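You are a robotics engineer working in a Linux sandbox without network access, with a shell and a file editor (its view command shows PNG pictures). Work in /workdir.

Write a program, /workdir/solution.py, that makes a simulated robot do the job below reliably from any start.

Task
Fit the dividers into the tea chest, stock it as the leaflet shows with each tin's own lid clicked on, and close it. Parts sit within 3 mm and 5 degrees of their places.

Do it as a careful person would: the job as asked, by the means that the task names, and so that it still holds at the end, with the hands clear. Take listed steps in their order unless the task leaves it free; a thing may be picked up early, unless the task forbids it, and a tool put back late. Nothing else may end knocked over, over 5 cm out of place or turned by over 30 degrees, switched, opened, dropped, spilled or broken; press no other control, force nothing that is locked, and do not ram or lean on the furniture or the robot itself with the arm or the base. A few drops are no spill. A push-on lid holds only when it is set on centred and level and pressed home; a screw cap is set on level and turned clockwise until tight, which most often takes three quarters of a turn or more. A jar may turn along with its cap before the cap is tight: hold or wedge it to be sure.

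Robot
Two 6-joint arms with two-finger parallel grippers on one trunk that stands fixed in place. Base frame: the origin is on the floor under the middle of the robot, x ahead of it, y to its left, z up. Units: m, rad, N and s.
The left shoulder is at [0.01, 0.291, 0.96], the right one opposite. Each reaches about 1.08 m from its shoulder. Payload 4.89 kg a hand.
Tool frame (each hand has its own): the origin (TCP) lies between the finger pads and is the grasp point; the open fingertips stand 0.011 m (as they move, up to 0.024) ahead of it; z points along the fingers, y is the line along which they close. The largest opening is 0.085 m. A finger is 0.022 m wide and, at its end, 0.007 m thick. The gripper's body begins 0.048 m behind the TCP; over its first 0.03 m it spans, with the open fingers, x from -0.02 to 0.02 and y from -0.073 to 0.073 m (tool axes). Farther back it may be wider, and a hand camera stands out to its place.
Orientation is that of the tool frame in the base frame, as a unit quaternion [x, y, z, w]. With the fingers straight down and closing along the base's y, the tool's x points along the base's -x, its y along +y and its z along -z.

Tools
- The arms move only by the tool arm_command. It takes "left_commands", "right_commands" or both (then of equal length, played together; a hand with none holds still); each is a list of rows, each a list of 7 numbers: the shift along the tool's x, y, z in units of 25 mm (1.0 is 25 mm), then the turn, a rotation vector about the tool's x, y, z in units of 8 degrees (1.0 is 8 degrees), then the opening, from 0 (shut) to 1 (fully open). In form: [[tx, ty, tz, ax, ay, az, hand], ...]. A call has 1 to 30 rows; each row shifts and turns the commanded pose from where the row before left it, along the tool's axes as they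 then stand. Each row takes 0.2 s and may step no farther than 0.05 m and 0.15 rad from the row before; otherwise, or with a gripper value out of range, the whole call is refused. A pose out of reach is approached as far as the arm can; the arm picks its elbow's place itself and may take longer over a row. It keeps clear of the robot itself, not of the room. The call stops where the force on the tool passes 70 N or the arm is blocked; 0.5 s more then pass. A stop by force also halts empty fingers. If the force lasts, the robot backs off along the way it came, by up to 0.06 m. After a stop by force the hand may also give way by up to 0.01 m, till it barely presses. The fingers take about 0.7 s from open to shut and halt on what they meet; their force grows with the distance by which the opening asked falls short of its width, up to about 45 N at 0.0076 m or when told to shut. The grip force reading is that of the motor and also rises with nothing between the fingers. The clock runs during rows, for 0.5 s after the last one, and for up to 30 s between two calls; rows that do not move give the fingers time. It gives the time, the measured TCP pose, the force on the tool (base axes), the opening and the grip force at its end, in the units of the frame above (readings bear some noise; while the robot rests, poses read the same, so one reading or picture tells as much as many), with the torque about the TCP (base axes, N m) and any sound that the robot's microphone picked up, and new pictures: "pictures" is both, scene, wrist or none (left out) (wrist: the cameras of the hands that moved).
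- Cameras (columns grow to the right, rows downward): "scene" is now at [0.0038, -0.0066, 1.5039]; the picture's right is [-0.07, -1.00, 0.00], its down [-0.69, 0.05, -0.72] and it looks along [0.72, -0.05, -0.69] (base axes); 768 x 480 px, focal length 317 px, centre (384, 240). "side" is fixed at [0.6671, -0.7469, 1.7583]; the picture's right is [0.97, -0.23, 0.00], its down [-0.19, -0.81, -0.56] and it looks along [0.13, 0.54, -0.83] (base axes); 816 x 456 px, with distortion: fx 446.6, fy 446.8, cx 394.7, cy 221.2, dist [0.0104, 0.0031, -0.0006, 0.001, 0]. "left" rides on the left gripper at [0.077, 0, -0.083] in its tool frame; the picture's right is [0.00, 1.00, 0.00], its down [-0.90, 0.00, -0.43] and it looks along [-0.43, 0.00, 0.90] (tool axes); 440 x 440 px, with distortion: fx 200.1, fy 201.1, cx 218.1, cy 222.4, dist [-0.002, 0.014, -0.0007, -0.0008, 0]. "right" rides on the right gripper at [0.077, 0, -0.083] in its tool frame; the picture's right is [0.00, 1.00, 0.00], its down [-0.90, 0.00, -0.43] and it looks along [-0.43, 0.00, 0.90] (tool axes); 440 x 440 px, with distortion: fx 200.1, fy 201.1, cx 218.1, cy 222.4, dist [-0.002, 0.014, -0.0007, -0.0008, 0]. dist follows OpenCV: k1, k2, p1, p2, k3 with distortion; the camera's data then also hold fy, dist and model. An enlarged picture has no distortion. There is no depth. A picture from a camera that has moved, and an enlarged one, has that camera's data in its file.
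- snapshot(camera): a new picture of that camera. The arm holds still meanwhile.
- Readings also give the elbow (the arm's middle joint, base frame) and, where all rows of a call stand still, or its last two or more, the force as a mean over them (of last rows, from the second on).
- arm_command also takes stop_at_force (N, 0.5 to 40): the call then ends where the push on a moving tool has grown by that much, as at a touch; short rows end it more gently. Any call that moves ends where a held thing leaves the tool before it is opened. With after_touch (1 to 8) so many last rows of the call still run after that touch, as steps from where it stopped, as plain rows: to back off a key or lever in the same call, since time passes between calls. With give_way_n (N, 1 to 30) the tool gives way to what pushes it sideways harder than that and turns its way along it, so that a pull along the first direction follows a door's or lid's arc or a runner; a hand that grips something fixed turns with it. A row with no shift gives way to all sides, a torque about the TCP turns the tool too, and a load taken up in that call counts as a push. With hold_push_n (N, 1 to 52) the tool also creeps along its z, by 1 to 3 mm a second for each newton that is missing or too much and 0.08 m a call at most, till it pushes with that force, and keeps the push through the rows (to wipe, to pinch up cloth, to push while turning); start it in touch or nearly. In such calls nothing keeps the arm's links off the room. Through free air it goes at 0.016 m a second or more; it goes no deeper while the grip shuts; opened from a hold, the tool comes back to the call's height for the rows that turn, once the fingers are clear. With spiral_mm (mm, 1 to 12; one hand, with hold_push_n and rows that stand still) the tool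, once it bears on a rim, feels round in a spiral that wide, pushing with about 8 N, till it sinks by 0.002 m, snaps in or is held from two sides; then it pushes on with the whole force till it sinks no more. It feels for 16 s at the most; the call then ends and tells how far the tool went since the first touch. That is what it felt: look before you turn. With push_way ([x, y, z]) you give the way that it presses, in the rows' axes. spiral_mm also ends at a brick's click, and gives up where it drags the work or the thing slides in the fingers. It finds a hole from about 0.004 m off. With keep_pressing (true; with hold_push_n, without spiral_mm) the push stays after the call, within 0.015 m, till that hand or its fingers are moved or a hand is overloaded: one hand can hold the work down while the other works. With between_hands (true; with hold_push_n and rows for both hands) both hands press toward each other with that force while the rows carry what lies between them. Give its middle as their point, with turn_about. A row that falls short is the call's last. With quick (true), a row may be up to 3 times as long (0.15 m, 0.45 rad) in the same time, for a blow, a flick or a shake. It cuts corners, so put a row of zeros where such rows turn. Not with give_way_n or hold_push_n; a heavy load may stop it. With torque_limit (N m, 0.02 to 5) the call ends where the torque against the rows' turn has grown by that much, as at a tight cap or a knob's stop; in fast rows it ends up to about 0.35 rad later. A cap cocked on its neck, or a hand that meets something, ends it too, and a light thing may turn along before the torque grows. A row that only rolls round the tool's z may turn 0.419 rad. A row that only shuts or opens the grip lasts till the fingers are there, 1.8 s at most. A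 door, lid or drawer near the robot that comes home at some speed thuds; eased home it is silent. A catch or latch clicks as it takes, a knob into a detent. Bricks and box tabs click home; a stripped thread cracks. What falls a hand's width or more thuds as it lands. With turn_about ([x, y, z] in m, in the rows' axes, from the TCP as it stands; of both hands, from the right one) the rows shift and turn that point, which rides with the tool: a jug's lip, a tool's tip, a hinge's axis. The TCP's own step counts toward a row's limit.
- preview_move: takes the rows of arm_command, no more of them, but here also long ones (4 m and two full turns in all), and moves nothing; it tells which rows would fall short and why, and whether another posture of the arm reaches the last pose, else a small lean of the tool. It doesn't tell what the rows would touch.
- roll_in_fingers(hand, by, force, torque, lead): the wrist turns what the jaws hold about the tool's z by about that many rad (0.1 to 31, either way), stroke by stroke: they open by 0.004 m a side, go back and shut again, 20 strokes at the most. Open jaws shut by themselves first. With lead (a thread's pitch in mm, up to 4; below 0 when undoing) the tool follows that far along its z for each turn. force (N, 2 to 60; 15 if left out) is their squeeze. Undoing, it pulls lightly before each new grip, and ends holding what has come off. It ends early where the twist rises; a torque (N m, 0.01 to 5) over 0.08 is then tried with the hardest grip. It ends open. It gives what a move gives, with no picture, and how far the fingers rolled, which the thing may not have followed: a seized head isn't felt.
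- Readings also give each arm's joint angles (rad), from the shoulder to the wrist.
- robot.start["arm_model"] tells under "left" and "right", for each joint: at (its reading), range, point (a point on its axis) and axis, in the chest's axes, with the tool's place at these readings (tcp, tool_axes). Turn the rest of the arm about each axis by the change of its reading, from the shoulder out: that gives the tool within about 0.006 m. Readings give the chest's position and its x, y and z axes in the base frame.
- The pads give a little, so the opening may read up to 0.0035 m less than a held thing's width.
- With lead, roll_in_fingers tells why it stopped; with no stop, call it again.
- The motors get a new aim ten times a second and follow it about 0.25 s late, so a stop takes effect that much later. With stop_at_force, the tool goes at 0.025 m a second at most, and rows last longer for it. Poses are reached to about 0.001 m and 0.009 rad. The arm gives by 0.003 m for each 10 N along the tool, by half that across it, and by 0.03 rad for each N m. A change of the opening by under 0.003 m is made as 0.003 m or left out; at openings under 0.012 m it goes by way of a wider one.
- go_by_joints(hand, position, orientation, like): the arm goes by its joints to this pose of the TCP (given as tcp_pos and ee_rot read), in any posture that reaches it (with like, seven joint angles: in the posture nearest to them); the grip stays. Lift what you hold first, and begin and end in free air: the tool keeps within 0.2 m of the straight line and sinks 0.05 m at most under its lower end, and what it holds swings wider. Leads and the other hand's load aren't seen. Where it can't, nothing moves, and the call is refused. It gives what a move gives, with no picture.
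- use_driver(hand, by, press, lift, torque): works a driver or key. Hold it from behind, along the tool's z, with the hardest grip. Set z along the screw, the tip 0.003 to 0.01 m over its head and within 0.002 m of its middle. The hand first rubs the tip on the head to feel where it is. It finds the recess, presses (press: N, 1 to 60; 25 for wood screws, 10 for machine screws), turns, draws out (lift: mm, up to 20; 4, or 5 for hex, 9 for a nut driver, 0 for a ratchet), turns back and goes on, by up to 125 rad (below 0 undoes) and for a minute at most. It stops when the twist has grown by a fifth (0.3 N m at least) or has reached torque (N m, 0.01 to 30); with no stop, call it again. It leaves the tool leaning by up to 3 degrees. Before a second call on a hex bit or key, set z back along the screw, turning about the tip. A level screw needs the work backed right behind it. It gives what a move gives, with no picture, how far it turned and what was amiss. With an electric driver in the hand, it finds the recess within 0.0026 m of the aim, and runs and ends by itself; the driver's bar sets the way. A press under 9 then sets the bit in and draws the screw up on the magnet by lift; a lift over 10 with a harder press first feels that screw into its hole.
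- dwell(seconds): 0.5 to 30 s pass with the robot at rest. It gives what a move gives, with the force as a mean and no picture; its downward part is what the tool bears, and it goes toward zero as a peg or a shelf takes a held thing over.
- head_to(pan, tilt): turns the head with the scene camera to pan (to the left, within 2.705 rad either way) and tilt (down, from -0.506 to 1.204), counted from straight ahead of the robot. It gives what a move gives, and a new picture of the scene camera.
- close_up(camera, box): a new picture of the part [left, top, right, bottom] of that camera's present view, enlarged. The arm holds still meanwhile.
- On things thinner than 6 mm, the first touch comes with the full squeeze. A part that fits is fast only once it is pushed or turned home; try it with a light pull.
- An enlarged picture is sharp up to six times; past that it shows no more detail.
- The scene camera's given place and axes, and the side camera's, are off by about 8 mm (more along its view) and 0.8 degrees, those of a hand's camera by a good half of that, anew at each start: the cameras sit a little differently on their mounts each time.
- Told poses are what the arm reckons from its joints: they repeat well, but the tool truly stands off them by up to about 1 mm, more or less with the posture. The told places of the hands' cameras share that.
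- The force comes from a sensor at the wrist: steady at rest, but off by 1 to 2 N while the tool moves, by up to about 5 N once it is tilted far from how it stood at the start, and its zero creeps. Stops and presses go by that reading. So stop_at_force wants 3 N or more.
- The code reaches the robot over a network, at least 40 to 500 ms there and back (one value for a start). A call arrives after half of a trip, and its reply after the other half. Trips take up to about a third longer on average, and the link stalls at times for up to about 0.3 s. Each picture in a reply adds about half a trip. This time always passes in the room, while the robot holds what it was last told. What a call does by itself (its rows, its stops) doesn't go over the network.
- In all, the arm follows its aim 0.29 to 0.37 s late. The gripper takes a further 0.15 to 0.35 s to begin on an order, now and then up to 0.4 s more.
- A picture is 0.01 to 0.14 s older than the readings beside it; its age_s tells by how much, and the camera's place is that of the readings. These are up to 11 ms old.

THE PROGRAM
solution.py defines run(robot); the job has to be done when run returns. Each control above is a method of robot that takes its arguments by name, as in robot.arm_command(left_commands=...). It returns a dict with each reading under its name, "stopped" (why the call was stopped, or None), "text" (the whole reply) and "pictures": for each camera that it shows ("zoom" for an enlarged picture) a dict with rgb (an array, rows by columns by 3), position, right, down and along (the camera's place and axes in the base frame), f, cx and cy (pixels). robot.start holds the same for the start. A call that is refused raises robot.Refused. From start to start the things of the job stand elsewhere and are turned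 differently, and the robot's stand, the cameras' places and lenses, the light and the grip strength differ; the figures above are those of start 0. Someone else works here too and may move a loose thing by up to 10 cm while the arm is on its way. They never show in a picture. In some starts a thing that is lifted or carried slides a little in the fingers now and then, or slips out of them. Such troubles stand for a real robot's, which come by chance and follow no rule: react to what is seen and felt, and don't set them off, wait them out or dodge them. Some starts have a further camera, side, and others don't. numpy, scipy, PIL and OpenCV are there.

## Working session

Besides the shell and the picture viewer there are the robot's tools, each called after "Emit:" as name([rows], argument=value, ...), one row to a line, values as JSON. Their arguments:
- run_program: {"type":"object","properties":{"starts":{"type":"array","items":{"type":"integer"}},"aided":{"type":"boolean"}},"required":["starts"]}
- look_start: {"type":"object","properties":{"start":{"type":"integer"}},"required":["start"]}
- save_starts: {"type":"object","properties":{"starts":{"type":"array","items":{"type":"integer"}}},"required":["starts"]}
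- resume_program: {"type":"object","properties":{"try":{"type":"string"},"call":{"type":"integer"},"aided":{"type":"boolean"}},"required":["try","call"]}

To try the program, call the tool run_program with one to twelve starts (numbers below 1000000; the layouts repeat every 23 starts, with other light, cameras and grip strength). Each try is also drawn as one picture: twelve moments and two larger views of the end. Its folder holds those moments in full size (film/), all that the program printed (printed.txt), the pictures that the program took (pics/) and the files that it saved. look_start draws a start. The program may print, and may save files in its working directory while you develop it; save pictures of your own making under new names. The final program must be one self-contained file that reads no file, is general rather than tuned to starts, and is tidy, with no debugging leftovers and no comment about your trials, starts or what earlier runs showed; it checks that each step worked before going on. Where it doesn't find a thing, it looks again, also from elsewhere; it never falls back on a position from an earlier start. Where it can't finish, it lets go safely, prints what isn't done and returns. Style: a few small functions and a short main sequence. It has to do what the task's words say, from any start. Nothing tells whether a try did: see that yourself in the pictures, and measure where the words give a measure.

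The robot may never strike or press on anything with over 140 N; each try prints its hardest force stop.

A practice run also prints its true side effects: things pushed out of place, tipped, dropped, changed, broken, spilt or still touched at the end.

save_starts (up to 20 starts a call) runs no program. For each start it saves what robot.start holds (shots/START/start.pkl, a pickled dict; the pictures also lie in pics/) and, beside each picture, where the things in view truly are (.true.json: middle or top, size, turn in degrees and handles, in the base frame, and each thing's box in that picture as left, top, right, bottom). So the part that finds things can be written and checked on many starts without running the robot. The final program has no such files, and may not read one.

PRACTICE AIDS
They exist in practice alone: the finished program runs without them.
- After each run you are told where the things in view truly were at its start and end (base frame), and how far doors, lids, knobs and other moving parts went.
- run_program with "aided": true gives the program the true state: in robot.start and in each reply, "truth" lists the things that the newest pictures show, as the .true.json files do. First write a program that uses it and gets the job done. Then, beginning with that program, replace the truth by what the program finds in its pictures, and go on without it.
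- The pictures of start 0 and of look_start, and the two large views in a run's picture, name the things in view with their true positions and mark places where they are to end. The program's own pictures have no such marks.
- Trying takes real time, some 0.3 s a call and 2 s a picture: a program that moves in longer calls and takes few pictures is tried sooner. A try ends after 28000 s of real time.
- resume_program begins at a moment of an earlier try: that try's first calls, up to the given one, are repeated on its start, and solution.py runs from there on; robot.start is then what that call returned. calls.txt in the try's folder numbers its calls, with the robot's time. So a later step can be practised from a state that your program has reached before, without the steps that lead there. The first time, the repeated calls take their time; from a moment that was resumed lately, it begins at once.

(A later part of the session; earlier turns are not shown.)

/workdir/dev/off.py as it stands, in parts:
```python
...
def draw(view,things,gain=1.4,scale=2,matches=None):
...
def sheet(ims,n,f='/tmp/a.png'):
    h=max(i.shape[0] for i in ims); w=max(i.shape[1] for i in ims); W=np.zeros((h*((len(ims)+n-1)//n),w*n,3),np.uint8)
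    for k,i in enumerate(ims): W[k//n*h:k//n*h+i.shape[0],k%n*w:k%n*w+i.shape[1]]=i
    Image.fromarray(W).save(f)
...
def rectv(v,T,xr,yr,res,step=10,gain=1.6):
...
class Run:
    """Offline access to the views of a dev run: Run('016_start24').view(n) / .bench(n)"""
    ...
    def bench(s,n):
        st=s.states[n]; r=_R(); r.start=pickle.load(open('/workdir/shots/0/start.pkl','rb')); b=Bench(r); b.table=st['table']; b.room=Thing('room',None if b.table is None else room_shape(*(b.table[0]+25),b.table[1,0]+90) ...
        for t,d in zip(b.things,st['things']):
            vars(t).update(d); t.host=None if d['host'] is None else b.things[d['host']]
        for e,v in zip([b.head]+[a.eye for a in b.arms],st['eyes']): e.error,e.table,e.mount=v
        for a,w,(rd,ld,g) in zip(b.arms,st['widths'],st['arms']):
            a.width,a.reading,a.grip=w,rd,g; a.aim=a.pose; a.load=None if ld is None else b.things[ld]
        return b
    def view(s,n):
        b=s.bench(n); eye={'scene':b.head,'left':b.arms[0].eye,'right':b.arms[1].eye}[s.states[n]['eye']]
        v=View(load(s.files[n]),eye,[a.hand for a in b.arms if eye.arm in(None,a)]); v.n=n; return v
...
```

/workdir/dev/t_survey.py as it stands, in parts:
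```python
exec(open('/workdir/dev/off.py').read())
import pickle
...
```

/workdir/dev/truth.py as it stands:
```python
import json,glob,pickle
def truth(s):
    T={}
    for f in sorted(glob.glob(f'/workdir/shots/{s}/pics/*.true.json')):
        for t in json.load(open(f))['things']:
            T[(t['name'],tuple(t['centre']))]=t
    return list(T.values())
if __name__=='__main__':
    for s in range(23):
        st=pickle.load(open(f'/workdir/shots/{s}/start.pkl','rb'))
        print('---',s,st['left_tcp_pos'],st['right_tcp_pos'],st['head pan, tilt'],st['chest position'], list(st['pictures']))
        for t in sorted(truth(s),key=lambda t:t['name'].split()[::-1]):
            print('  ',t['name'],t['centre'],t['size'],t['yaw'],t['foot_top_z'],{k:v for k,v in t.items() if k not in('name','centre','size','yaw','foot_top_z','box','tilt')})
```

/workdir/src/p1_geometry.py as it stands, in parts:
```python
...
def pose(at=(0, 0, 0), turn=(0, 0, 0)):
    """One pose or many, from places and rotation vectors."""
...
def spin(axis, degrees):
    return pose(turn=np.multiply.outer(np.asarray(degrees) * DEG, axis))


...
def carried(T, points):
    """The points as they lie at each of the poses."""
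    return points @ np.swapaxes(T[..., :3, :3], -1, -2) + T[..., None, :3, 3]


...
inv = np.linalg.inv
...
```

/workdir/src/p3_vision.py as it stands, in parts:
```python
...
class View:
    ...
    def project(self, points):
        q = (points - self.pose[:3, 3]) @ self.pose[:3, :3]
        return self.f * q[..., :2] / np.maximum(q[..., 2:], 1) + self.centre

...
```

```bash
cd /workdir && cat > dev/vw.py <<'EOF'
# vw.py RUN n n n ... : sheet of views with the believed poses drawn
exec(open('/workdir/dev/off.py').read())
r=Run(sys.argv[1]); ims=[]; plain='-p' in sys.argv
for n in [int(a) for a in sys.argv[2:] if a!='-p']:
    v=r.view(n); b=r.bench(n)
    im=draw(v,[] if plain else b.things,scale=1)
    if im.shape[1]>600: im=cv2.resize(im,(704,440))
    cv2.putText(im,'%d c%d'%(n,r.states[n]['call']),(5,15),0,0.5,(255,255,0)); ims.append(im)
rows=[[]]
for im in ims:
    if sum(i.shape[1] for i in rows[-1])+im.shape[1]>1600: rows.append([])
    rows[-1].append(im)
sheet([np.hstack(x) for x in rows],1)
EOF
python3 dev/vw.py 016_start26 19 20 22 25 26 27 29 -p
```

```text
(no output)
```

View /tmp/a.png

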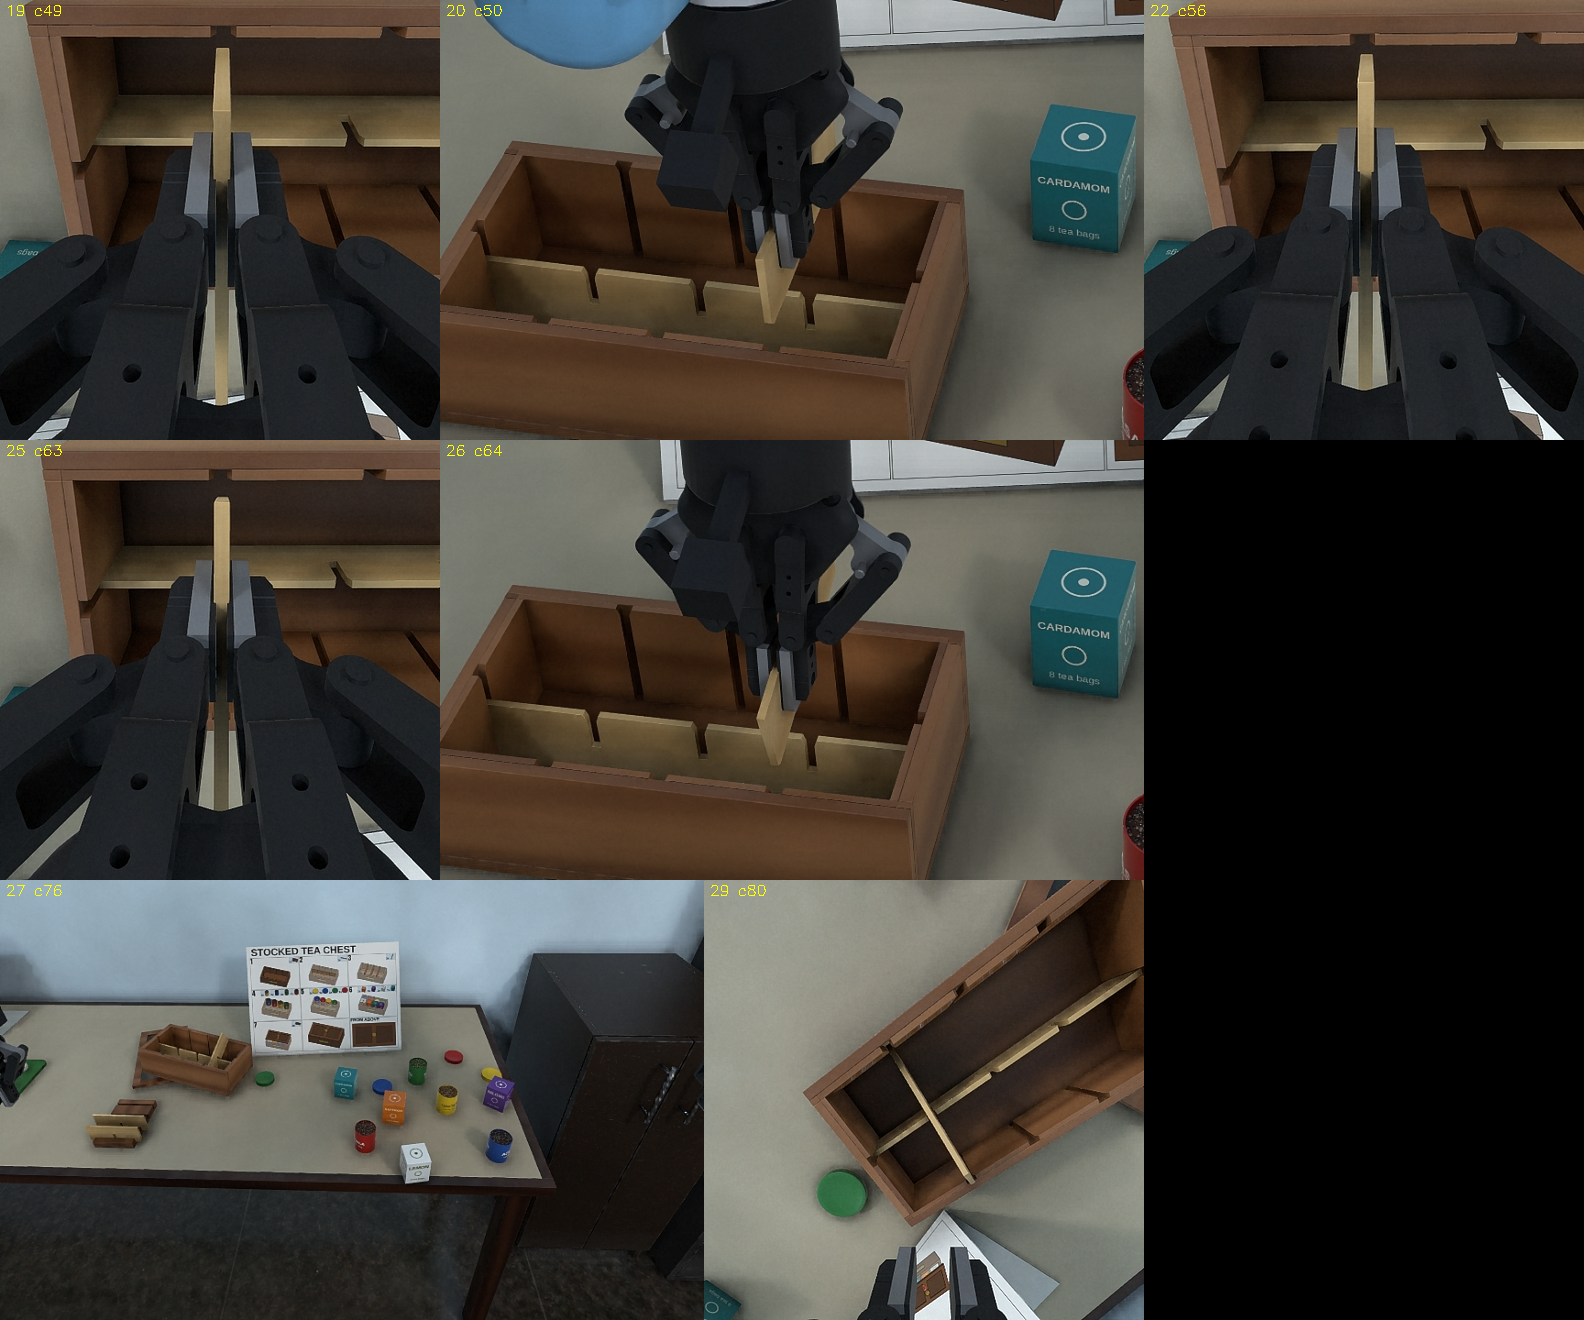

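```bash
cd /workdir && for s in 29 32 34; do echo == $s; awk '/fit .* tea tin/{exit} {print}' runs/016_start$s/log.txt | grep -E 'see.*, [0-9]+\] .*divider|grip change|STOP|offset|TROUBLE|feel' | awk '/feel/{if(!g)next; g=0} /grip change/{g=1} {print}' | sed -E 's/^ *([0-9]+) +[0-9.]+ +/\1 /; s/ +/ /g; s/stopped in row ([0-9]+).*comma/r\1/' | cut -c1-150; done; echo == 46; dev/lg 016_start46 26 110 'best|take [a-z]|rack'
```

```text
== 29
35 see [14, 15] long divider [833.8 111.5 111.0 yaw 147.4 tilt 0.1] moved 1.4 0.1 fill 0.95 edges 0.77 TRUE [835. 112. 111.] yaw 147.0 tilt 0
35 grip change [0. 0. 0.] turn 0.0
37 STOP r15 [2.7, -0.2, 2.3] [-0.5, 0.0, 0.2]
37 feel -> short 52.1 err [ 0. -1.1 52.1] 0.14
41 see [16, 17] long divider [837.5 111.8 116.7 yaw 147.4 tilt 2.5] moved 5.2 2.5 fill 0.84 edges 0.44 TRUE [836. 114. 109.] yaw 147.0 tilt 9
41 grip change [-1. -0. -5.1] turn 2.5
43 STOP r13 [-0.5, -0.2, 1.6] [-0.2, 0.2, 0.2]
43 feel -> short 57.0 err [ 1.4 -0.5 57. ] 0.19
47 see [18, 19] long divider [834.1 112.6 117.6 yaw 147.4 tilt 1.0] moved 6.8 1.0 fill 0.66 edges 0.40 TRUE [833. 114. 101.] yaw 147.0 tilt 10
47 grip change [ 0. 0. -6.8] turn -1.0
49 STOP r14 [0.4, -0.2, 1.4] [-0.1, 0.1, 0.3]
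49 feel -> short 53.6 err [-0.6 0.5 53.6] 0.27
50 lowest TROUBLE no way to set the long divider down
50 set_down TROUBLE no way to set the long divider down
51 STOP r13 [0.5, -0.3, 1.5] [-0.2, 0.1, 0.0]
61 see [21, 22, 23] long divider [830.4 115.3 62.9 yaw -32.7 tilt 17.0] moved 2.5 4.1 fill 0.89 edges 0.81 TRUE [831. 116. 62.] yaw 147.0 tilt 17
61 see [21, 22, 23] long divider [830.4 115.3 62.9 yaw -32.7 tilt 17.0] moved 2.5 4.1 fill 0.89 edges 0.81 TRUE [831. 116. 62.] yaw 147.0 tilt 17
61 see [21, 22, 23] long divider [824.6 113.3 54.2 yaw 147.3 tilt 62.6] moved 4.9 1.8 fill 0.36 edges 0.43 TRUE [831. 116. 62.] yaw 147.0 tilt 17
61 see [21, 22, 23] long divider [824.7 113.2 54.2 yaw 147.3 tilt 62.5] moved 4.9 1.7 fill 0.36 edges 0.43 TRUE [831. 116. 62.] yaw 147.0 tilt 17
70 see [25, 26] long divider [834.4 112.9 111.2 yaw -32.5 tilt 0.3] moved 0.5 0.1 fill 0.95 edges 0.76 TRUE [835. 113. 111.] yaw 148.0 tilt 0
70 grip change [0. 0. 0.] turn 0.0
72 feel -> short 2.5 err [ 0.2 -0.1 2.5] 0.16
75 offset -> 0.1 mm 0.1 deg; in chest [-0.0 0.1 -7.0 yaw -179.9 tilt 0.0] TRUE [836. 113. 30.] yaw 148.0 tilt 0
87 see [31, 32] short divider 1 [883.4 80.6 110.9 yaw -122.8 tilt 0.9] moved 0.4 0.9 fill 0.88 edges 0.40 TRUE [883. 81. 112.] yaw -123.0 tilt 0
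87 grip change [0. 0. 0.] turn -0.0
89 feel -> short 2.2 err [-0.2 -0.8 2.1] 0.28
92 offset -> 0.4 mm 0.0 deg; in chest [-57.6 0.1 -7.0 yaw 90.0 tilt 0.0] TRUE [884. 81. 30.] yaw -123.0 tilt 0
102 see [36, 37] short divider 2 [833.6 111.9 112.3 yaw -122.6 tilt 0.9] moved 1.2 1.0 fill 0.94 edges 0.60 TRUE [834. 113. 112.] yaw -123.0 tilt 0
102 grip change [-1. 0. -0.5] turn -1.0
104 feel -> short 2.5 err [-0.1 -0.8 2.4] 0.30
107 offset -> 0.6 mm 0.0 deg; in chest [0.6 0.0 -7.0 yaw 90.0 tilt 0.0] TRUE [834. 113. 30.] yaw -123.0 tilt 0
117 see [41, 42] short divider 3 [785.7 143.1 111.2 yaw -122.4 tilt 1.2] moved 1.4 0.9 fill 0.93 edges 0.63 TRUE [786. 145. 111.] yaw -122.0 tilt 1
117 grip change [-1.4 0. 0. ] turn -0.9
119 feel -> short 2.6 err [0.9 1.1 2.2] 0.56
122 offset -> 0.3 mm 0.5 deg; in chest [58.3 -0.0 -7.0 yaw 90.5 tilt 0.0] TRUE [787. 146. 30.] yaw -122.0 tilt 0
== 32
37 see [15, 16] long divider [887.3 80.6 110.7 yaw -90.4 tilt 0.2] moved 0.3 0.1 fill 0.93 edges 0.70 TRUE [887. 80. 111.] yaw -90.0 tilt 0
37 grip change [0. 0. 0.] turn 0.0
39 feel -> short 2.5 err [ 0.3 -0. 2.5] 0.25
42 offset -> 0.3 mm 0.3 deg; in chest [0.0 0.3 -7.0 yaw 0.3 tilt 0.0] TRUE [887. 79. 30.] yaw -91.0 tilt 0
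52 see [20, 21] short divider 1 [888.6 138.5 112.4 yaw -0.9 tilt 1.1] moved 1.5 1.0 fill 0.81 edges 0.77 TRUE [888. 138. 111.] yaw -1.0 tilt 0
52 grip change [-0.6 0. -1.4] turn -1.0
54 feel -> short 2.9 err [1.4 0.2 2.5] 0.21
57 offset -> 0.4 mm 0.1 deg; in chest [-58.4 -0.0 -7.0 yaw 90.1 tilt 0.0] TRUE [889. 138. 30.] yaw -1.0 tilt 0
67 see [25, 26] short divider 2 [889.0 80.7 111.7 yaw -0.9 tilt 0.7] moved 1.6 0.8 fill 0.77 edges 0.80 TRUE [888. 80. 111.] yaw -1.0 tilt 0
67 grip change [-0.9 0. -1.3] turn -0.8
69 feel -> short 3.0 err [-0.8 -0.1 2.9] 0.45
72 offset -> 0.0 mm 0.3 deg; in chest [0.0 -0.0 -7.0 yaw 90.3 tilt 0.0] TRUE [886. 80. 30.] yaw -1.0 tilt 0
79 STOP r11nded pose is now the meas [-0.2, -0.2, -0.2] [-0.1, 0.4, 0.1]
79 set_down TROUBLE the short divider 3 slipped out
89 see [30, 31, 32] short divider 3 [763.0 232.2 22.3 yaw 125.5 tilt 0.4] moved 3.0 2.0 fill 0.89 edges 0.74 TRUE [763. 231. 22.] yaw -55.0 tilt 0
89 see [30, 31, 32] short divider 3 [763.0 232.2 22.3 yaw 125.5 tilt 0.4] moved 3.1 2.0 fill 0.89 edges 0.74 TRUE [763. 231. 22.] yaw -55.0 tilt 0
89 see [30, 31, 32] short divider 3 [763.0 232.3 22.2 yaw -54.5 tilt 0.4] moved 2.9 2.4 fill 0.89 edges 0.74 TRUE [763. 231. 22.] yaw -55.0 tilt 0
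89 see [30, 31, 32] short divider 3 [763.0 232.3 22.3 yaw -54.5 tilt 0.4] moved 2.9 2.4 fill 0.89 edges 0.74 TRUE [763. 231. 22.] yaw -55.0 tilt 0
95 see [33, 34, 35] short divider 3 [763.3 232.1 21.7 yaw 125.5 tilt 0.3] moved 2.7 2.4 fill 0.89 edges 0.73 TRUE [763. 231. 22.] yaw -55.0 tilt 0
95 see [33, 34, 35] short divider 3 [763.3 232.0 21.7 yaw 125.5 tilt 0.2] moved 2.7 2.4 fill 0.89 edges 0.73 TRUE [763. 231. 22.] yaw -55.0 tilt 0
95 see [33, 34, 35] short divider 3 [763.3 232.0 21.7 yaw 125.5 tilt 0.4] moved 2.4 2.4 fill 0.89 edges 0.73 TRUE [763. 231. 22.] yaw -55.0 tilt 0
95 see [33, 34, 35] short divider 3 [763.2 232.1 21.8 yaw 125.5 tilt 0.3] moved 2.4 2.4 fill 0.89 edges 0.74 TRUE [763. 231. 22.] yaw -55.0 tilt 0
105 see [38, 39] short divider 3 [886.4 22.9 111.3 yaw 179.0 tilt 0.6] moved 0.8 0.6 fill 0.65 edges 0.83 TRUE [886. 23. 109.] yaw -1.0 tilt 2
105 grip change [0. 0. 0.] turn 0.0
107 feel -> short 2.8 err [ 0.3 -0.4 2.7] 0.39
110 offset -> 0.3 mm 0.1 deg; in chest [57.7 0.0 -7.0 yaw -89.9 tilt 0.0] TRUE [886. 22. 30.] yaw -1.0 tilt 0
== 34
35 see [14, 15] long divider [742.5 72.5 110.4 yaw -152.3 tilt 0.3] moved 0.6 0.1 fill 0.90 edges 0.61 TRUE [742. 72. 111.] yaw -152.0 tilt 0
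35 grip change [0. 0. 0.] turn 0.0
37 feel -> short 2.5 err [0.3 0.3 2.5] 0.25
40 offset -> 0.5 mm 0.1 deg; in chest [0.0 -0.5 -7.0 yaw -0.1 tilt 0.0] TRUE [743. 73. 30.] yaw -152.0 tilt 0
50 see [19, 20] short divider 1 [795.7 100.0 110.7 yaw -62.0 tilt 0.3] moved 0.9 0.3 fill 0.90 edges 0.61 TRUE [796. 100. 111.] yaw -62.0 tilt 0
50 grip change [0. 0. 0.] turn 0.0
52 feel -> short 2.4 err [0.8 0.1 2.3] 0.37
55 offset -> 0.0 mm 0.0 deg; in chest [-58.0 0.0 -7.0 yaw 90.0 tilt 0.0] TRUE [795. 100. 30.] yaw -62.0 tilt 0
65 see [24, 25] short divider 2 [743.2 72.4 110.8 yaw -62.0 tilt 0.3] moved 0.9 0.4 fill 0.95 edges 0.66 TRUE [743. 73. 111.] yaw -62.0 tilt 0
65 grip change [0. 0. 0.] turn -0.0
67 feel -> short 2.0 err [0.4 0.2 1.9] 0.12
70 offset -> 0.3 mm 0.0 deg; in chest [0.3 -0.0 -7.0 yaw 90.0 tilt 0.0] TRUE [744. 72. 30.] yaw -62.0 tilt 0
80 see [29, 30] short divider 3 [692.8 45.0 111.2 yaw -62.0 tilt 0.5] moved 1.2 0.4 fill 0.95 edges 0.61 TRUE [692. 45. 112.] yaw -62.0 tilt 0
80 grip change [-1.1 0. 0.5] turn 0.4
82 feel -> short 2.4 err [ 1. -0.4 2.2] 0.26
85 offset -> 0.7 mm 0.1 deg; in chest [57.4 0.3 -7.0 yaw 90.1 tilt 0.0] TRUE [693. 46. 30.] yaw -62.0 tilt 0
== 46
26 lay_out -> long short short short blue green red yellow blue green red yellow orange teal white purple tea
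26 fit long divider cpu 20 pics 14
29 see [13] long divider [780.8 321.8 28.0 y-101.5] moved 0.0 0.0 fill 0.96 edges 0.89 TRUE [780. 322. 28.] y-101.0
31 feel -> short 0.8 err [ 0.7 -0.3 0.2] 0.31
32 take -> opening 4.1 force 31.0 grip [-29.2 -0.0 22.1 y-0.0 t180.0]
32 set_down long divider
32 lowest -> tool [759.4 74.2 52.1 y-10.2] drop 0.0 F
34 see [14] tea chest [788.6 68.5 37.0 y-10.2] moved 0.7 0.0 fill 0.97 edges 0.66 TRUE [788. 68. 37.] y-10.0
35 see [14, 15] long divider [785.9 68.9 113.6 y169.8 t1.0] moved 3.0 1.0 fill 0.87 edges 0.59 TRUE [788. 69. 111.] y170.0
35 grip change [ 2.1 0. -2.1] turn 1.0
35 lowest -> tool [761.5 73.3 49.5 y-10.2 t1.0] drop 0.0 F
37 STOP r17 touch [0.0, 1.1, -0.2] [-0.1, 0.3, 0.3]
37 feel -> short 42.6 err [-0.7 -0.6 42.6] 0.22
38 lowest -> tool [761.5 73.3 49.5 y-10.2 t1.0] drop 0.0 F
40 see [16] tea chest [788.2 68.4 37.0 y-10.3] moved 0.3 0.1 fill 0.97 edges 0.64 TRUE [788. 69. 37.] y-10.0
41 see [16, 17] long divider [787.1 69.4 114.1 y169.9 t6.7] moved 3.5 7.0 fill 0.85 edges 0.54 TRUE [790. 69. 115.] y170.0 t11
41 grip change [ 1.6 0. -3.1] turn -7.0
41 lowest -> tool [765.0 72.6 49.5 y-10.3 t6.0] drop 0.0 F
43 STOP r23 touch [0.1, -0.5, 2.4] [-0.3, -0.4, 0.3]
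43 feel -> short 26.6 err [-0.2 0.2 26.6] 0.32
44 lowest -> tool [765.0 72.6 49.5 y-10.3 t6.0] drop 0.0 F
46 see [18] tea chest [788.2 68.5 37.0 y-10.2] moved 0.0 0.1 fill 0.97 edges 0.73 TRUE [788. 69. 37.] y-10.0
47 see [18, 19] long divider [790.9 68.0 109.0 y169.5 t0.9] moved 3.2 1.1 fill 0.79 edges 0.49 TRUE [790. 68. 118.] y170.0 t16
47 grip change [-3. 0. 1.1] turn -1.1
47 lowest -> tool [762.6 73.1 51.5 y-10.2 t7.2] drop 0.0 F
49 STOP r24 touch [-1.4, 0.1, 1.7] [-0.2, 0.0, 0.1]
49 feel -> short 23.5 err [ 0.6 0.1 23.5] 0.42
50 lowest -> tool [824.9 496.7 43.5 y-15.0 t7.2] drop 0.0 final False
51 lowest -> tool [824.9 496.7 43.5 y-15.0 t7.2] drop 0.0 final False
53 feel -> short 0.9 err [ 0.9 0.1 -0.2] 0.23
55 set_down -> [851.0 490.2 21.0 y165.1 t0.2]
58 see [20] long divider [851.8 490.2 21.0 y165.0 t0.2] moved 0.9 0.1 fill 0.97 edges 0.83 TRUE [852. 490. 22.] y165.0
60 feel -> short 0.9 err [ 0.8 -0. 0.4] 0.28
61 take -> opening 4.1 force 31.2 grip [-28.3 0.0 22.2 y-0.0 t180.0]
61 set_down long divider
61 lowest -> tool [760.4 73.5 52.2 y-10.2] drop 0.0 F
63 see [21] tea chest [787.6 68.7 37.0 y-10.3] moved 0.7 0.0 fill 0.97 edges 0.69 TRUE [787. 69. 37.] y-10.0
64 see [21, 22] long divider [786.3 68.9 117.4 y169.7 t0.1] moved 5.6 0.1 fill 0.87 edges 0.62 TRUE [788. 69. 113.] y170.0
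64 grip change [ 2. 0. -5.3] turn 0.1
64 lowest -> tool [761.7 73.4 46.9 y-10.3 t0.1] drop 0.0 F
66 STOP r16 touch [0.1, 0.5, 1.1] [-0.2, 0.0, -0.2]
66 feel -> short 46.1 err [ 0.3 -0.2 46.1] 0.41
67 lowest -> tool [761.7 73.4 46.9 y-10.3 t0.1] drop 0.0 F
69 see [23] tea chest [788.8 68.5 37.0 y-10.3] moved 1.2 0.1 fill 0.97 edges 0.69 TRUE [789. 69. 37.] y-10.0
70 see [23, 24] long divider [785.1 70.0 113.9 y169.7 t6.4] moved 3.6 6.6 fill 0.82 edges 0.65 TRUE [789. 70. 113.] y170.0 t9
70 grip change [ 2.7 0. -2.4] turn -6.6
70 lowest -> tool [767.3 72.4 47.1 y-10.3 t6.6] drop 0.0 F
72 STOP r22 touch [-1.4, 0.3, 1.5] [-0.2, 0.1, -0.3]
72 feel -> short 28.2 err [-0.4 0.1 28.2] 0.17
73 lowest -> tool [767.3 72.4 47.1 y-10.3 t6.6] drop 0.0 F
75 see [25] tea chest [789.0 68.5 37.0 y-10.4] moved 0.2 0.0 fill 0.97 edges 0.71 TRUE [789. 69. 37.] y-10.0
76 see [25, 26] long divider [788.3 69.0 111.0 y169.7 t8.0] moved 0.6 8.5 fill 0.81 edges 0.48 TRUE [791. 69. 117.] y170.0 t16
76 grip change [ 0.3 0. -0.5] turn -8.5
76 lowest -> tool [770.4 71.9 49.6 y-10.4 t15.1] drop 0.0 F
78 STOP r23 touch [-1.7, 0.1, 4.8] [-0.7, 0.1, 0.1]
78 feel -> short 24.9 err [ 0.4 -0.3 24.9] 0.31
79 lowest -> tool [831.8 494.9 41.6 y-15.0 t15.1] drop 0.0 final False
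80 lowest -> tool [831.8 494.9 41.6 y-15.0 t15.1] drop 0.0 final False
82 feel -> short 0.1 err [ 0. -0.1 0.1] 0.28
84 set_down -> [850.1 489.9 22.1 y165.1 t0.3]
87 see [27] long divider [850.5 490.1 22.1 y164.9 t0.3] moved 0.5 0.1 fill 0.89 edges 0.72 TRUE [855. 489. 22.] y165.0
89 feel -> short 1.2 err [ 1. -0.6 -0.2] 0.48
90 take -> opening 4.1 force 30.6 grip [-27.7 0.0 21.8 y-0.0 t180.0]
90 set_down long divider
90 lowest -> tool [761.7 73.5 51.8 y-10.4] drop 0.0 F
92 see [28] tea chest [789.0 68.4 37.0 y-10.4] moved 0.1 0.0 fill 0.97 edges 0.68 TRUE [789. 69. 37.] y-10.0
93 see [28, 29] long divider [792.0 67.9 116.6 y170.0 t0.2] moved 4.1 0.2 fill 0.87 edges 0.60 TRUE [796. 67. 112.] y170.0
93 grip change [-0.7 0. -4.1] turn 0.2
93 lowest -> tool [760.9 73.6 47.6 y-10.4 t0.2] drop 0.0 F
95 STOP r22 touch [-0.3, 1.1, 2.0] [-0.9, -0.2, -0.5]
95 feel -> short 28.1 err [ 0. -0.3 28.1] 0.55
96 lowest -> tool [760.9 73.6 47.6 y-10.4 t0.2] drop 0.0 F
98 see [30] tea chest [789.0 68.4 37.0 y-10.4] moved 0.0 0.0 fill 0.97 edges 0.67 TRUE [789. 69. 37.] y-10.0
99 see [30, 31] long divider [787.5 69.4 110.2 y169.6 t7.6] moved 2.1 8.0 fill 0.82 edges 0.44 TRUE [792. 69. 117.] y170.0 t16
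99 grip change [ 2.1 -0. -0.1] turn -8.0
99 lowest -> tool [765.6 72.7 51.1 y-10.4 t7.8] drop 0.0 F
101 STOP r23 touch [-0.9, 1.1, 3.0] [-0.6, 0.3, -0.2]
101 feel -> short 23.9 err [-0.2 -0.2 23.8] 0.26
102 lowest -> tool [765.6 72.7 51.1 y-10.4 t7.8] drop 0.0 F
104 see [32] tea chest [789.1 68.5 37.0 y-10.4] moved 0.1 0.0 fill 0.97 edges 0.71 TRUE [789. 69. 37.] y-10.0
105 see [32, 33] long divider [789.2 68.5 113.4 y169.6 t1.2] moved 2.4 1.6 fill 0.74 edges 0.32 TRUE [794. 68. 122.] y170.0 t16
105 grip change [0. 0. 0.] turn -0.0
105 lowest -> tool [765.7 72.8 51.1 y-10.4 t7.8] drop 0.0 F
107 STOP r24 touch [-0.2, 0.2, 1.6] [-0.6, 0.3, 0.1]
107 feel -> short 24.0 err [ 0.3 0. 23.9] 0.34
108 lowest -> tool [827.0 496.2 43.1 y-15.0 t7.8] drop 0.0 final False
109 lowest -> tool [827.0 496.2 43.1 y-15.0 t7.8] drop 0.0 final False
 File "solution.py", line 1515, in run
 _run(robot)
 ~~~~^^^^^^^
 File "solution.py", line 1420, in run
 fit(bench, thing)
 ~~~^^^^^^^^^^^^^^
 File "solution.py", line 1454, in g
 try: r = f(*a, **k)
 ~^^^^^^^^^
 File "solution.py", line 1388, in fit
 raise Trouble(f'the {thing.name} could not be fitted')
<run_path>.Trouble: the long divider could not be fitted
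```

```bash
cd /workdir && cat > /tmp/t.py <<'EOF'
exec(open('/workdir/dev/off.py').read())
r=Run('016_start32'); T=pose((763.25,232.1,22))@spin(Z,125.5); ims=[]
for n in (33,35):
    v=r.view(n); side=np.sign((inv(T)@v.pose)[1,3]); print((inv(T)@v.pose)[:3,3])
    ims.append(rectv(v,T@pose(side*2*Y)@spin(X,90),(-66,66),(-28,28),0.1,5,1.5))
r=Run('016_start29'); T=pose((830.4,115.3,62.9))@spin(Z,-32.7)
sheet(ims,1)
EOF
python3 /tmp/t.py
```

```text
[ 97.65 -60.16 280.15]
[-44.97 119.45 273.69]
```

View /tmp/a.png

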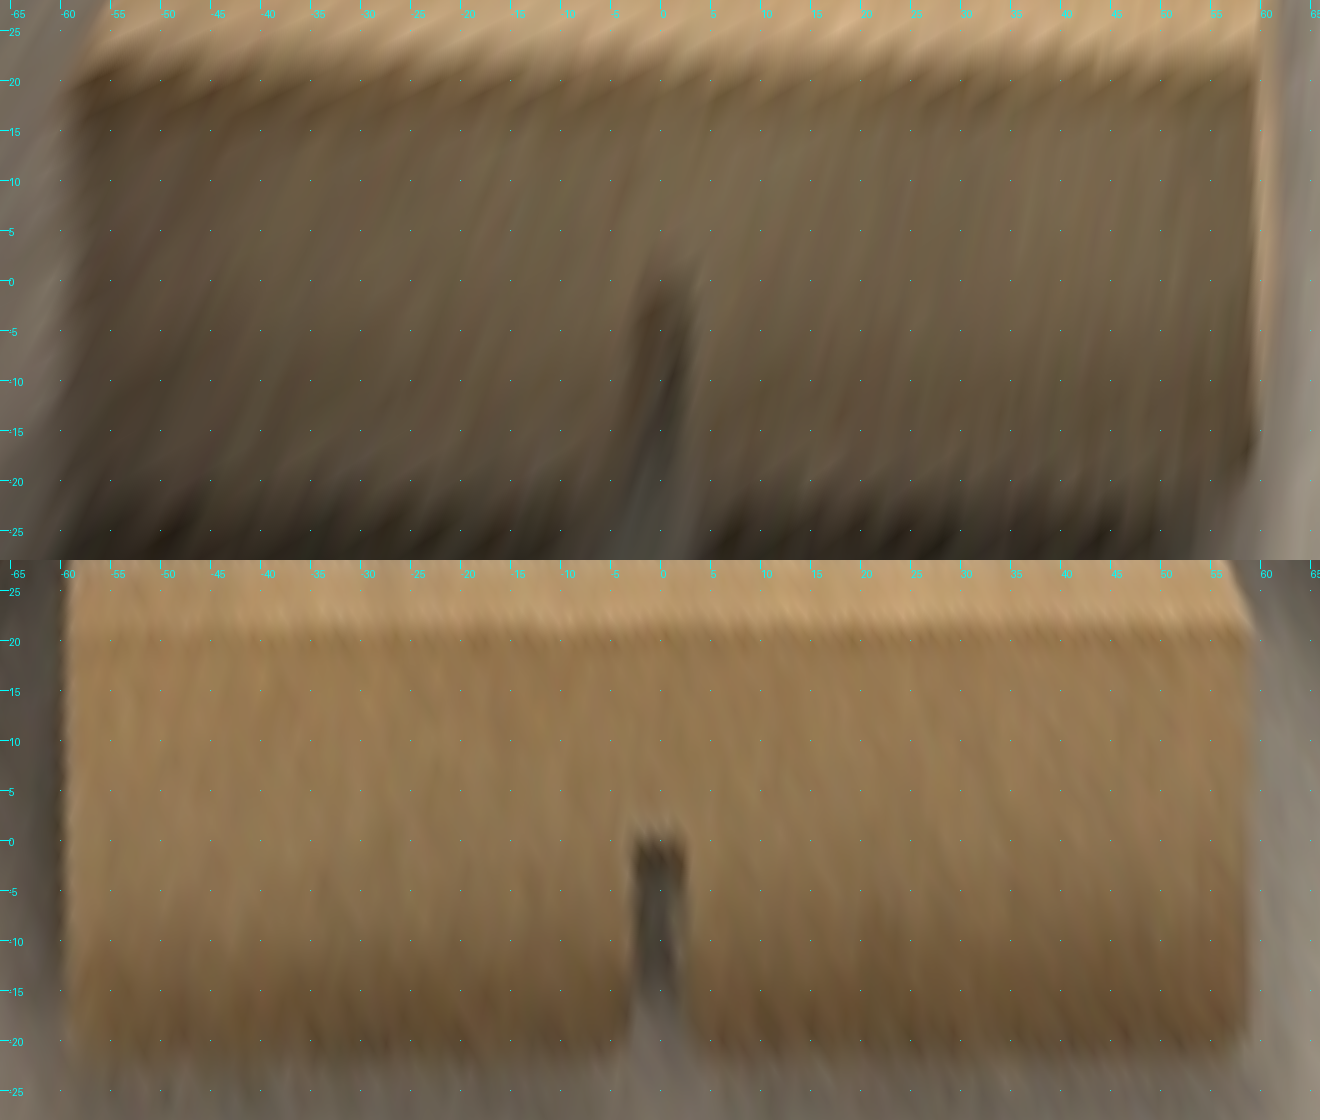

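```bash
cd /workdir && cat > /tmp/t.py <<'EOF'
exec(open('/workdir/dev/off.py').read())
ims=[]
for name,ns in (('016_start32',(15,20,25)),('016_start34',(14,19,24,29)),('016_start24',(14,)),('016_start26',(14,19))):
    r=Run(name)
    for n in ns:
        v=r.view(n); b=r.bench(n); a=[a for a in b.arms if a.load][0]; t=a.load; L=t.shape.parts[0].half[0]
        s=np.sign((inv(a.pose)@t.pose)[0,0]); P=np.array([(s*L,0,22),(s*L,0,-18),(s*L,0,-20),(s*L,0,-22),(s*(L-2),0,-22)])
        px=v.project(carried(t.pose,P)); print(name,n,(inv(a.pose)@t.pose@np.r_[P[0],1])[:3],px[:,1].round(1),v.f)
        c=px[0].round().astype(int); lo=max(0,int(px[:,1].min())-25)
        im=cv2.resize(np.clip(v.rgb[lo:lo+190,c[0]-18:c[0]+19]*1.4,0,255).astype(np.uint8),None,fx=4,fy=4,interpolation=cv2.INTER_CUBIC)
        for k,p in enumerate(px): cv2.line(im,(0,int((p[1]-lo+.5)*4)),(20+5*k,int((p[1]-lo+.5)*4)),(0,255,255))
        ims.append(im)
sheet(ims,10)
EOF
python3 /tmp/t.py
```

```text
016_start32 15 [88.15 -0.   -1.2 ] [59.6 75.8 76.4 76.9 82.6] 280.7
016_start32 20 [29.88  0.   -1.2 ] [110.2  44.3  42.   39.7  45.7] 438.2
016_start32 25 [30.02  0.   -0.17] [108.5  44.   41.7  39.5  45.6] 440.5
016_start34 14 [87.46  0.   -0.86] [ 70.8  94.3  95.   95.7 101.4] 249.9
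016_start34 19 [30.1  -0.   -0.88] [118.7  55.6  53.3  51.2  57.1] 402.4
016_start34 24 [29.33  0.   -0.33] [118.5  54.7  52.4  50.2  56.2] 406.0
016_start34 29 [29.58 -0.    0.55] [119.4  56.8  54.6  52.5  58.4] 406.0
016_start24 14 [88.28 -0.   -0.63] [75.4 89.7 90.1 90.6 96.4] 260.4
016_start26 14 [87.97 -0.    0.77] [61.3 80.4 81.  81.6 87.3] 275.6
016_start26 19 [29.57 -0.   -0.54] [107.3  46.5  44.3  42.2  48.2] 433.9
```

View /tmp/a.png

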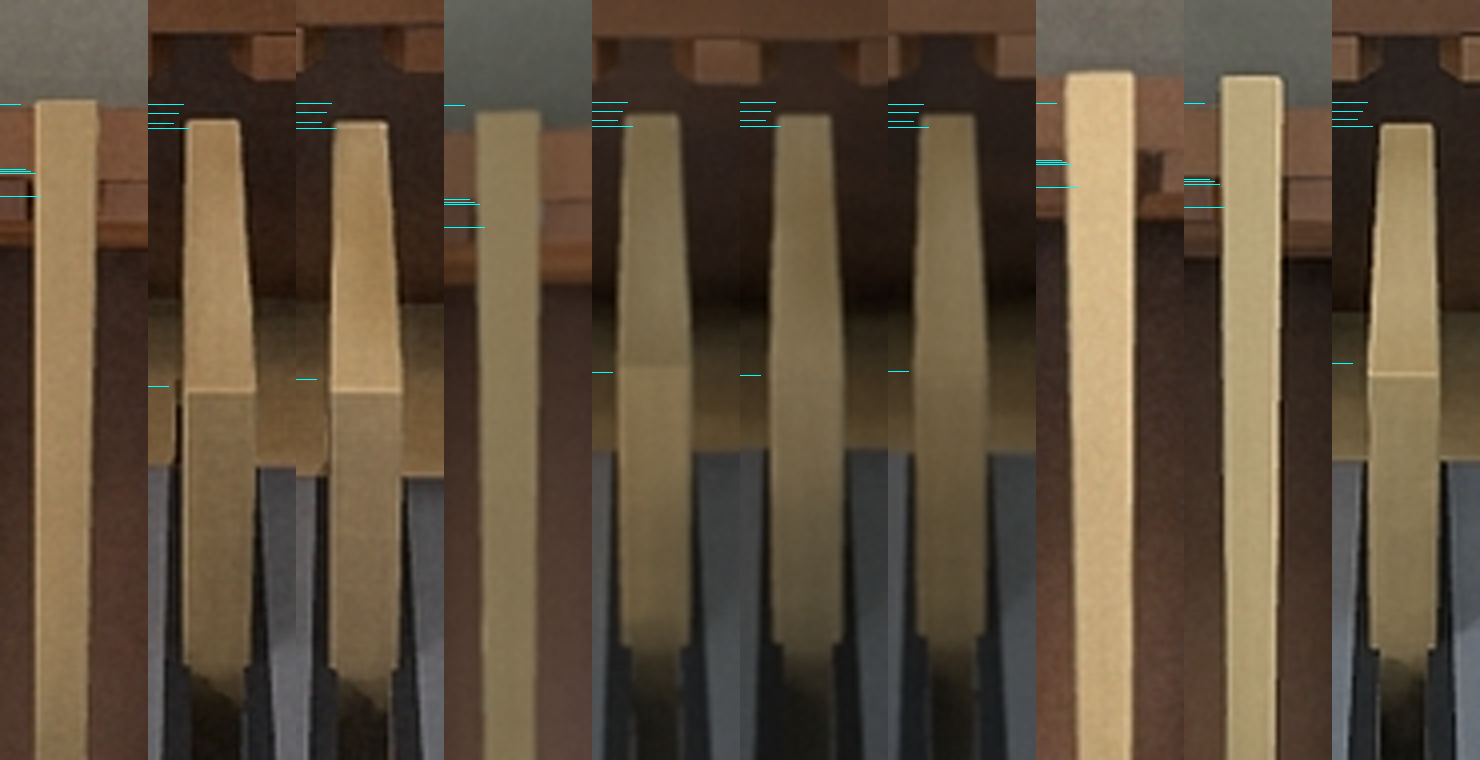

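```bash
cd /workdir && grep -n 'fit ' runs/016_start34/log.txt | cut -c1-70; dev/lg 016_start34 100 165 'take [a-z]|see .*tea chest|File|\^|~' | cut -c1-150
```

```text
8:  26   64.3  fit long divider cpu 18 pics 14
29:  40  111.8  fit short divider 1 cpu 20 pics 18
48:  55  146.6  fit short divider 2 cpu 21 pics 23
67:  70  180.3  fit short divider 3 cpu 22 pics 28
86:  85  213.9  fit blue tea tin cpu 22 pics 33
104: 101  250.2  fit green tea tin cpu 28 pics 39
280: 286  749.1    fit TROUBLE the green tea tin could not be fitted
101 see [37] blue tea tin [832.1 88.1 36.0 y-39.0] moved 0.7 8.0 fill 0.27 edges 0.85 TRUE [832. 88. 36.] y-48.0
101 offset -> 0.7 mm 7.0 deg; in chest [-85.7 28.0 -1.0 y113.0] TRUE [832. 88. 36.] y-48.0
101 fit green tea tin cpu 28 pics 39
101 best -> right cost 3.1 t0 open 62 F
105 see [38] green tea tin [952.3 -423.1 28.0 y-140.1] moved 3.1 11.8 fill 0.44 edges 0.74 TRUE [ 954. -423. 28.] y1.0
105 best -> right cost 3.1 t0 open 62 F
107 feel -> short 1.2 err [0.3 1.1 0.2] 0.21
108 take -> opening 45.1 force 31.2 grip [-6.5 0.0 35.9 y-45.0 t180.0]
108 set_down green tea tin
108 lowest -> tool [682.2 13.4 74.8 y-107.1] drop 2.9 F
112 see [40, 41] green tea tin [679.1 6.7 118.7 y118.2 t0.2] moved 2.0 0.1 fill 0.61 edges 0.59 TRUE [679. 7. 118.] y-116.0
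112 grip change [-1.8 0. -0.9] turn 0.1
112 lowest -> tool [681.4 14.7 74.9 y-107.1 t0.1] drop 3.8 F
114 feel -> short 0.5 err [ 0.1 -0.5 -0.1] 0.27
116 set_down -> [679.0 6.1 35.5 y117.8 t0.3]
118 see [43] green tea tin [677.6 6.2 36.0 y118.1] moved 1.4 0.3 fill 0.18 edges 0.86 TRUE [679. 7. 36.] y-118.0
118 offset TROUBLE the green tea tin is not in its place
118 recover green tea tin cpu 31 pics 45
120 survey 
122 survey -> ['green tea tin']
122 seek green tea tin(array([678.8, 6.7, 36. ]),)
128 see [45, 46, 47] green tea tin [722.9 33.0 29.9 y165.4 t11.8] moved 3.7 5.6 fill 0.61 edges 0.25 TRUE [679. 7. 36.] y-118.0
128 see [45, 46, 47] green tea tin [721.5 30.9 41.0 y156.9 t13.1] moved 7.9 4.7 fill 0.54 edges 0.25 TRUE [679. 7. 36.] y-118.0
128 see [45, 46, 47] green tea tin [717.1 45.1 37.0 y-38.0 t7.6] moved 6.4 9.0 fill 0.56 edges 0.22 TRUE [679. 7. 36.] y-118.0
128 see [45, 46, 47] green tea tin [718.6 40.4 41.3 y-14.2 t17.3] moved 12.8 19.9 fill 0.48 edges 0.19 TRUE [679. 7. 36.] y-118.0
128 see [45, 46, 47] green tea tin [724.9 34.8 36.4 y64.6 t11.5] moved 2.3 0.4 fill 0.57 edges 0.24 TRUE [679. 7. 36.] y-118.0
128 see [45, 46, 47] green tea tin [727.3 37.9 39.9 y66.2 t19.0] moved 6.9 9.0 fill 0.54 edges 0.25 TRUE [679. 7. 36.] y-118.0
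136 see [49, 50, 51] green tea tin [724.5 29.8 31.8 y2.0 t20.4] moved 5.1 9.0 fill 0.55 edges 0.21 TRUE [679. 7. 36.] y-118.0
136 see [49, 50, 51] green tea tin [725.2 27.8 25.7 y4.0 t16.6] moved 8.9 5.9 fill 0.60 edges 0.18 TRUE [679. 7. 36.] y-118.0
136 see [49, 50, 51] green tea tin [725.8 28.4 31.2 y-89.8 t17.2] moved 5.7 6.6 fill 0.57 edges 0.23 TRUE [679. 7. 36.] y-118.0
136 see [49, 50, 51] green tea tin [725.1 27.6 31.9 y-88.7 t18.7] moved 4.4 6.4 fill 0.56 edges 0.22 TRUE [679. 7. 36.] y-118.0
136 see [49, 50, 51] green tea tin [690.8 11.4 67.5 y-78.0 t18.8] moved 5.4 7.2 fill 0.31 edges 0.37 TRUE [679. 7. 36.] y-118.0
136 see [49, 50, 51] green tea tin [690.6 11.6 67.3 y-73.0 t18.9] moved 5.5 9.0 fill 0.31 edges 0.37 TRUE [679. 7. 36.] y-118.0
136 seek -> [690.8 11.4 67.5 y-78.0 t18.8]TRUE [679. 7. 36.] y-118.0
136 best -> right cost 3.5 t19 open 62 F
140 see [52] green tea tin [699.0 9.4 67.5 y-66.3 t18.8] moved 8.4 11.7 fill 0.34 edges 0.34 TRUE [679. 7. 36.] y-118.0
140 take TROUBLE the green tea tin is not where it was
140 recover green tea tin cpu 44 pics 54
142 survey 
144 survey -> ['green tea tin']
144 seek green tea tin(array([690.8, 11.4, 67.5]),)
150 see [54, 55, 56] green tea tin [720.1 34.1 31.1 y81.7 t9.7] moved 7.6 6.1 fill 0.56 edges 0.23 TRUE [679. 7. 36.] y-118.0
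150 see [54, 55, 56] green tea tin [726.0 33.2 28.4 y74.3 t17.4] moved 11.5 9.8 fill 0.53 edges 0.16 TRUE [679. 7. 36.] y-118.0
150 see [54, 55, 56] green tea tin [718.5 46.5 29.4 y-86.8 t9.2] moved 5.3 2.0 fill 0.59 edges 0.14 TRUE [679. 7. 36.] y-118.0
150 see [54, 55, 56] green tea tin [719.1 36.1 26.5 y-83.1 t7.9] moved 13.1 4.1 fill 0.58 edges 0.16 TRUE [679. 7. 36.] y-118.0
150 see [54, 55, 56] green tea tin [677.0 6.6 62.1 y46.4 t11.7] moved 1.9 4.5 fill 0.40 edges 0.40 TRUE [679. 7. 36.] y-118.0
150 see [54, 55, 56] green tea tin [680.9 6.8 52.9 y39.3 t14.3] moved 9.1 6.6 fill 0.40 edges 0.43 TRUE [679. 7. 36.] y-118.0
150 seek -> [680.9 6.8 52.9 y39.3 t14.3]TRUE [679. 7. 36.] y-118.0
150 best -> right cost 4.7 t9 open 62 F
154 see [57] green tea tin [691.5 11.0 52.9 y40.6 t14.3] moved 11.3 1.3 fill 0.44 edges 0.53 TRUE [679. 7. 36.] y-118.0
154 best -> right cost 4.5 t9 open 62 F
156 see [58] green tea tin [694.9 12.2 52.9 y47.5 t14.3] moved 3.6 6.9 fill 0.46 edges 0.53 TRUE [679. 7. 36.] y-118.0
156 best -> right cost 4.5 t9 open 62 F
158 feel -> short 0.5 err [-0.2 -0.4 0.1] 0.28
159 take TROUBLE the fingers did not close on the green tea tin
159 recover green tea tin cpu 61 pics 60
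161 survey 
163 survey -> ['green tea tin']
163 seek green tea tin(array([694.9, 12.2, 52.9]),)
 _run(robot)
 fit(bench, thing)
 try: r = f(*a, **k)
 raise Trouble(f'the {thing.name} could not be fitted')
<run_path>.Trouble: the green tea tin could not be fitted
```

```bash
cd /workdir && grep -n 'fit \|TROUBLE' runs/016_start32/log.txt | cut -c1-110
```

```text
8:  26   66.3  fit long divider cpu 17 pics 14
38:  42  117.6  fit short divider 1 cpu 21 pics 19
57:  57  152.8  fit short divider 2 cpu 22 pics 24
76:  72  189.1  fit short divider 3 cpu 23 pics 29
88:  79  208.7      set_down TROUBLE the short divider 3 slipped out
120: 110  276.2  fit blue tea tin cpu 30 pics 42
129: 117  299.0      set_down TROUBLE no way for the right arm
171: 155  396.9  fit green tea tin cpu 46 pics 54
192: 172  441.6      set_down TROUBLE the green tea tin slipped out
221: 198  500.6  fit red tea tin cpu 63 pics 66
239: 214  535.7  fit yellow tea tin cpu 66 pics 72
261: 235  580.1  fit blue tin lid cpu 70 pics 81
282: 257  629.2  fit green tin lid cpu 72 pics 87
304: 279  675.4  fit red tin lid cpu 73 pics 93
328: 299  713.1    offset TROUBLE the red tin lid is not in its place
343: 346  821.2      best TROUBLE no way to take the red tin lid
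344: 346  821.2      take TROUBLE no way to take the red tin lid
353: 354  841.0      best TROUBLE no way to take the red tin lid
354: 354  841.0      take TROUBLE no way to take the red tin lid
363: 364  867.6      best TROUBLE no way to take the red tin lid
364: 364  867.6      take TROUBLE no way to take the red tin lid
373: 374  894.5      best TROUBLE no way to take the red tin lid
374: 374  894.5      take TROUBLE no way to take the red tin lid
387: 415  995.4      best TROUBLE no way to take the red tin lid
388: 415  995.4      take TROUBLE no way to take the red tin lid
397: 423 1015.1      best TROUBLE no way to take the red tin lid
398: 423 1015.1      take TROUBLE no way to take the red tin lid
411: 457 1101.8      best TROUBLE no way to take the red tin lid
412: 457 1101.8      take TROUBLE no way to take the red tin lid
420: 465 1121.9    fit TROUBLE the red tin lid could not be fitted
```

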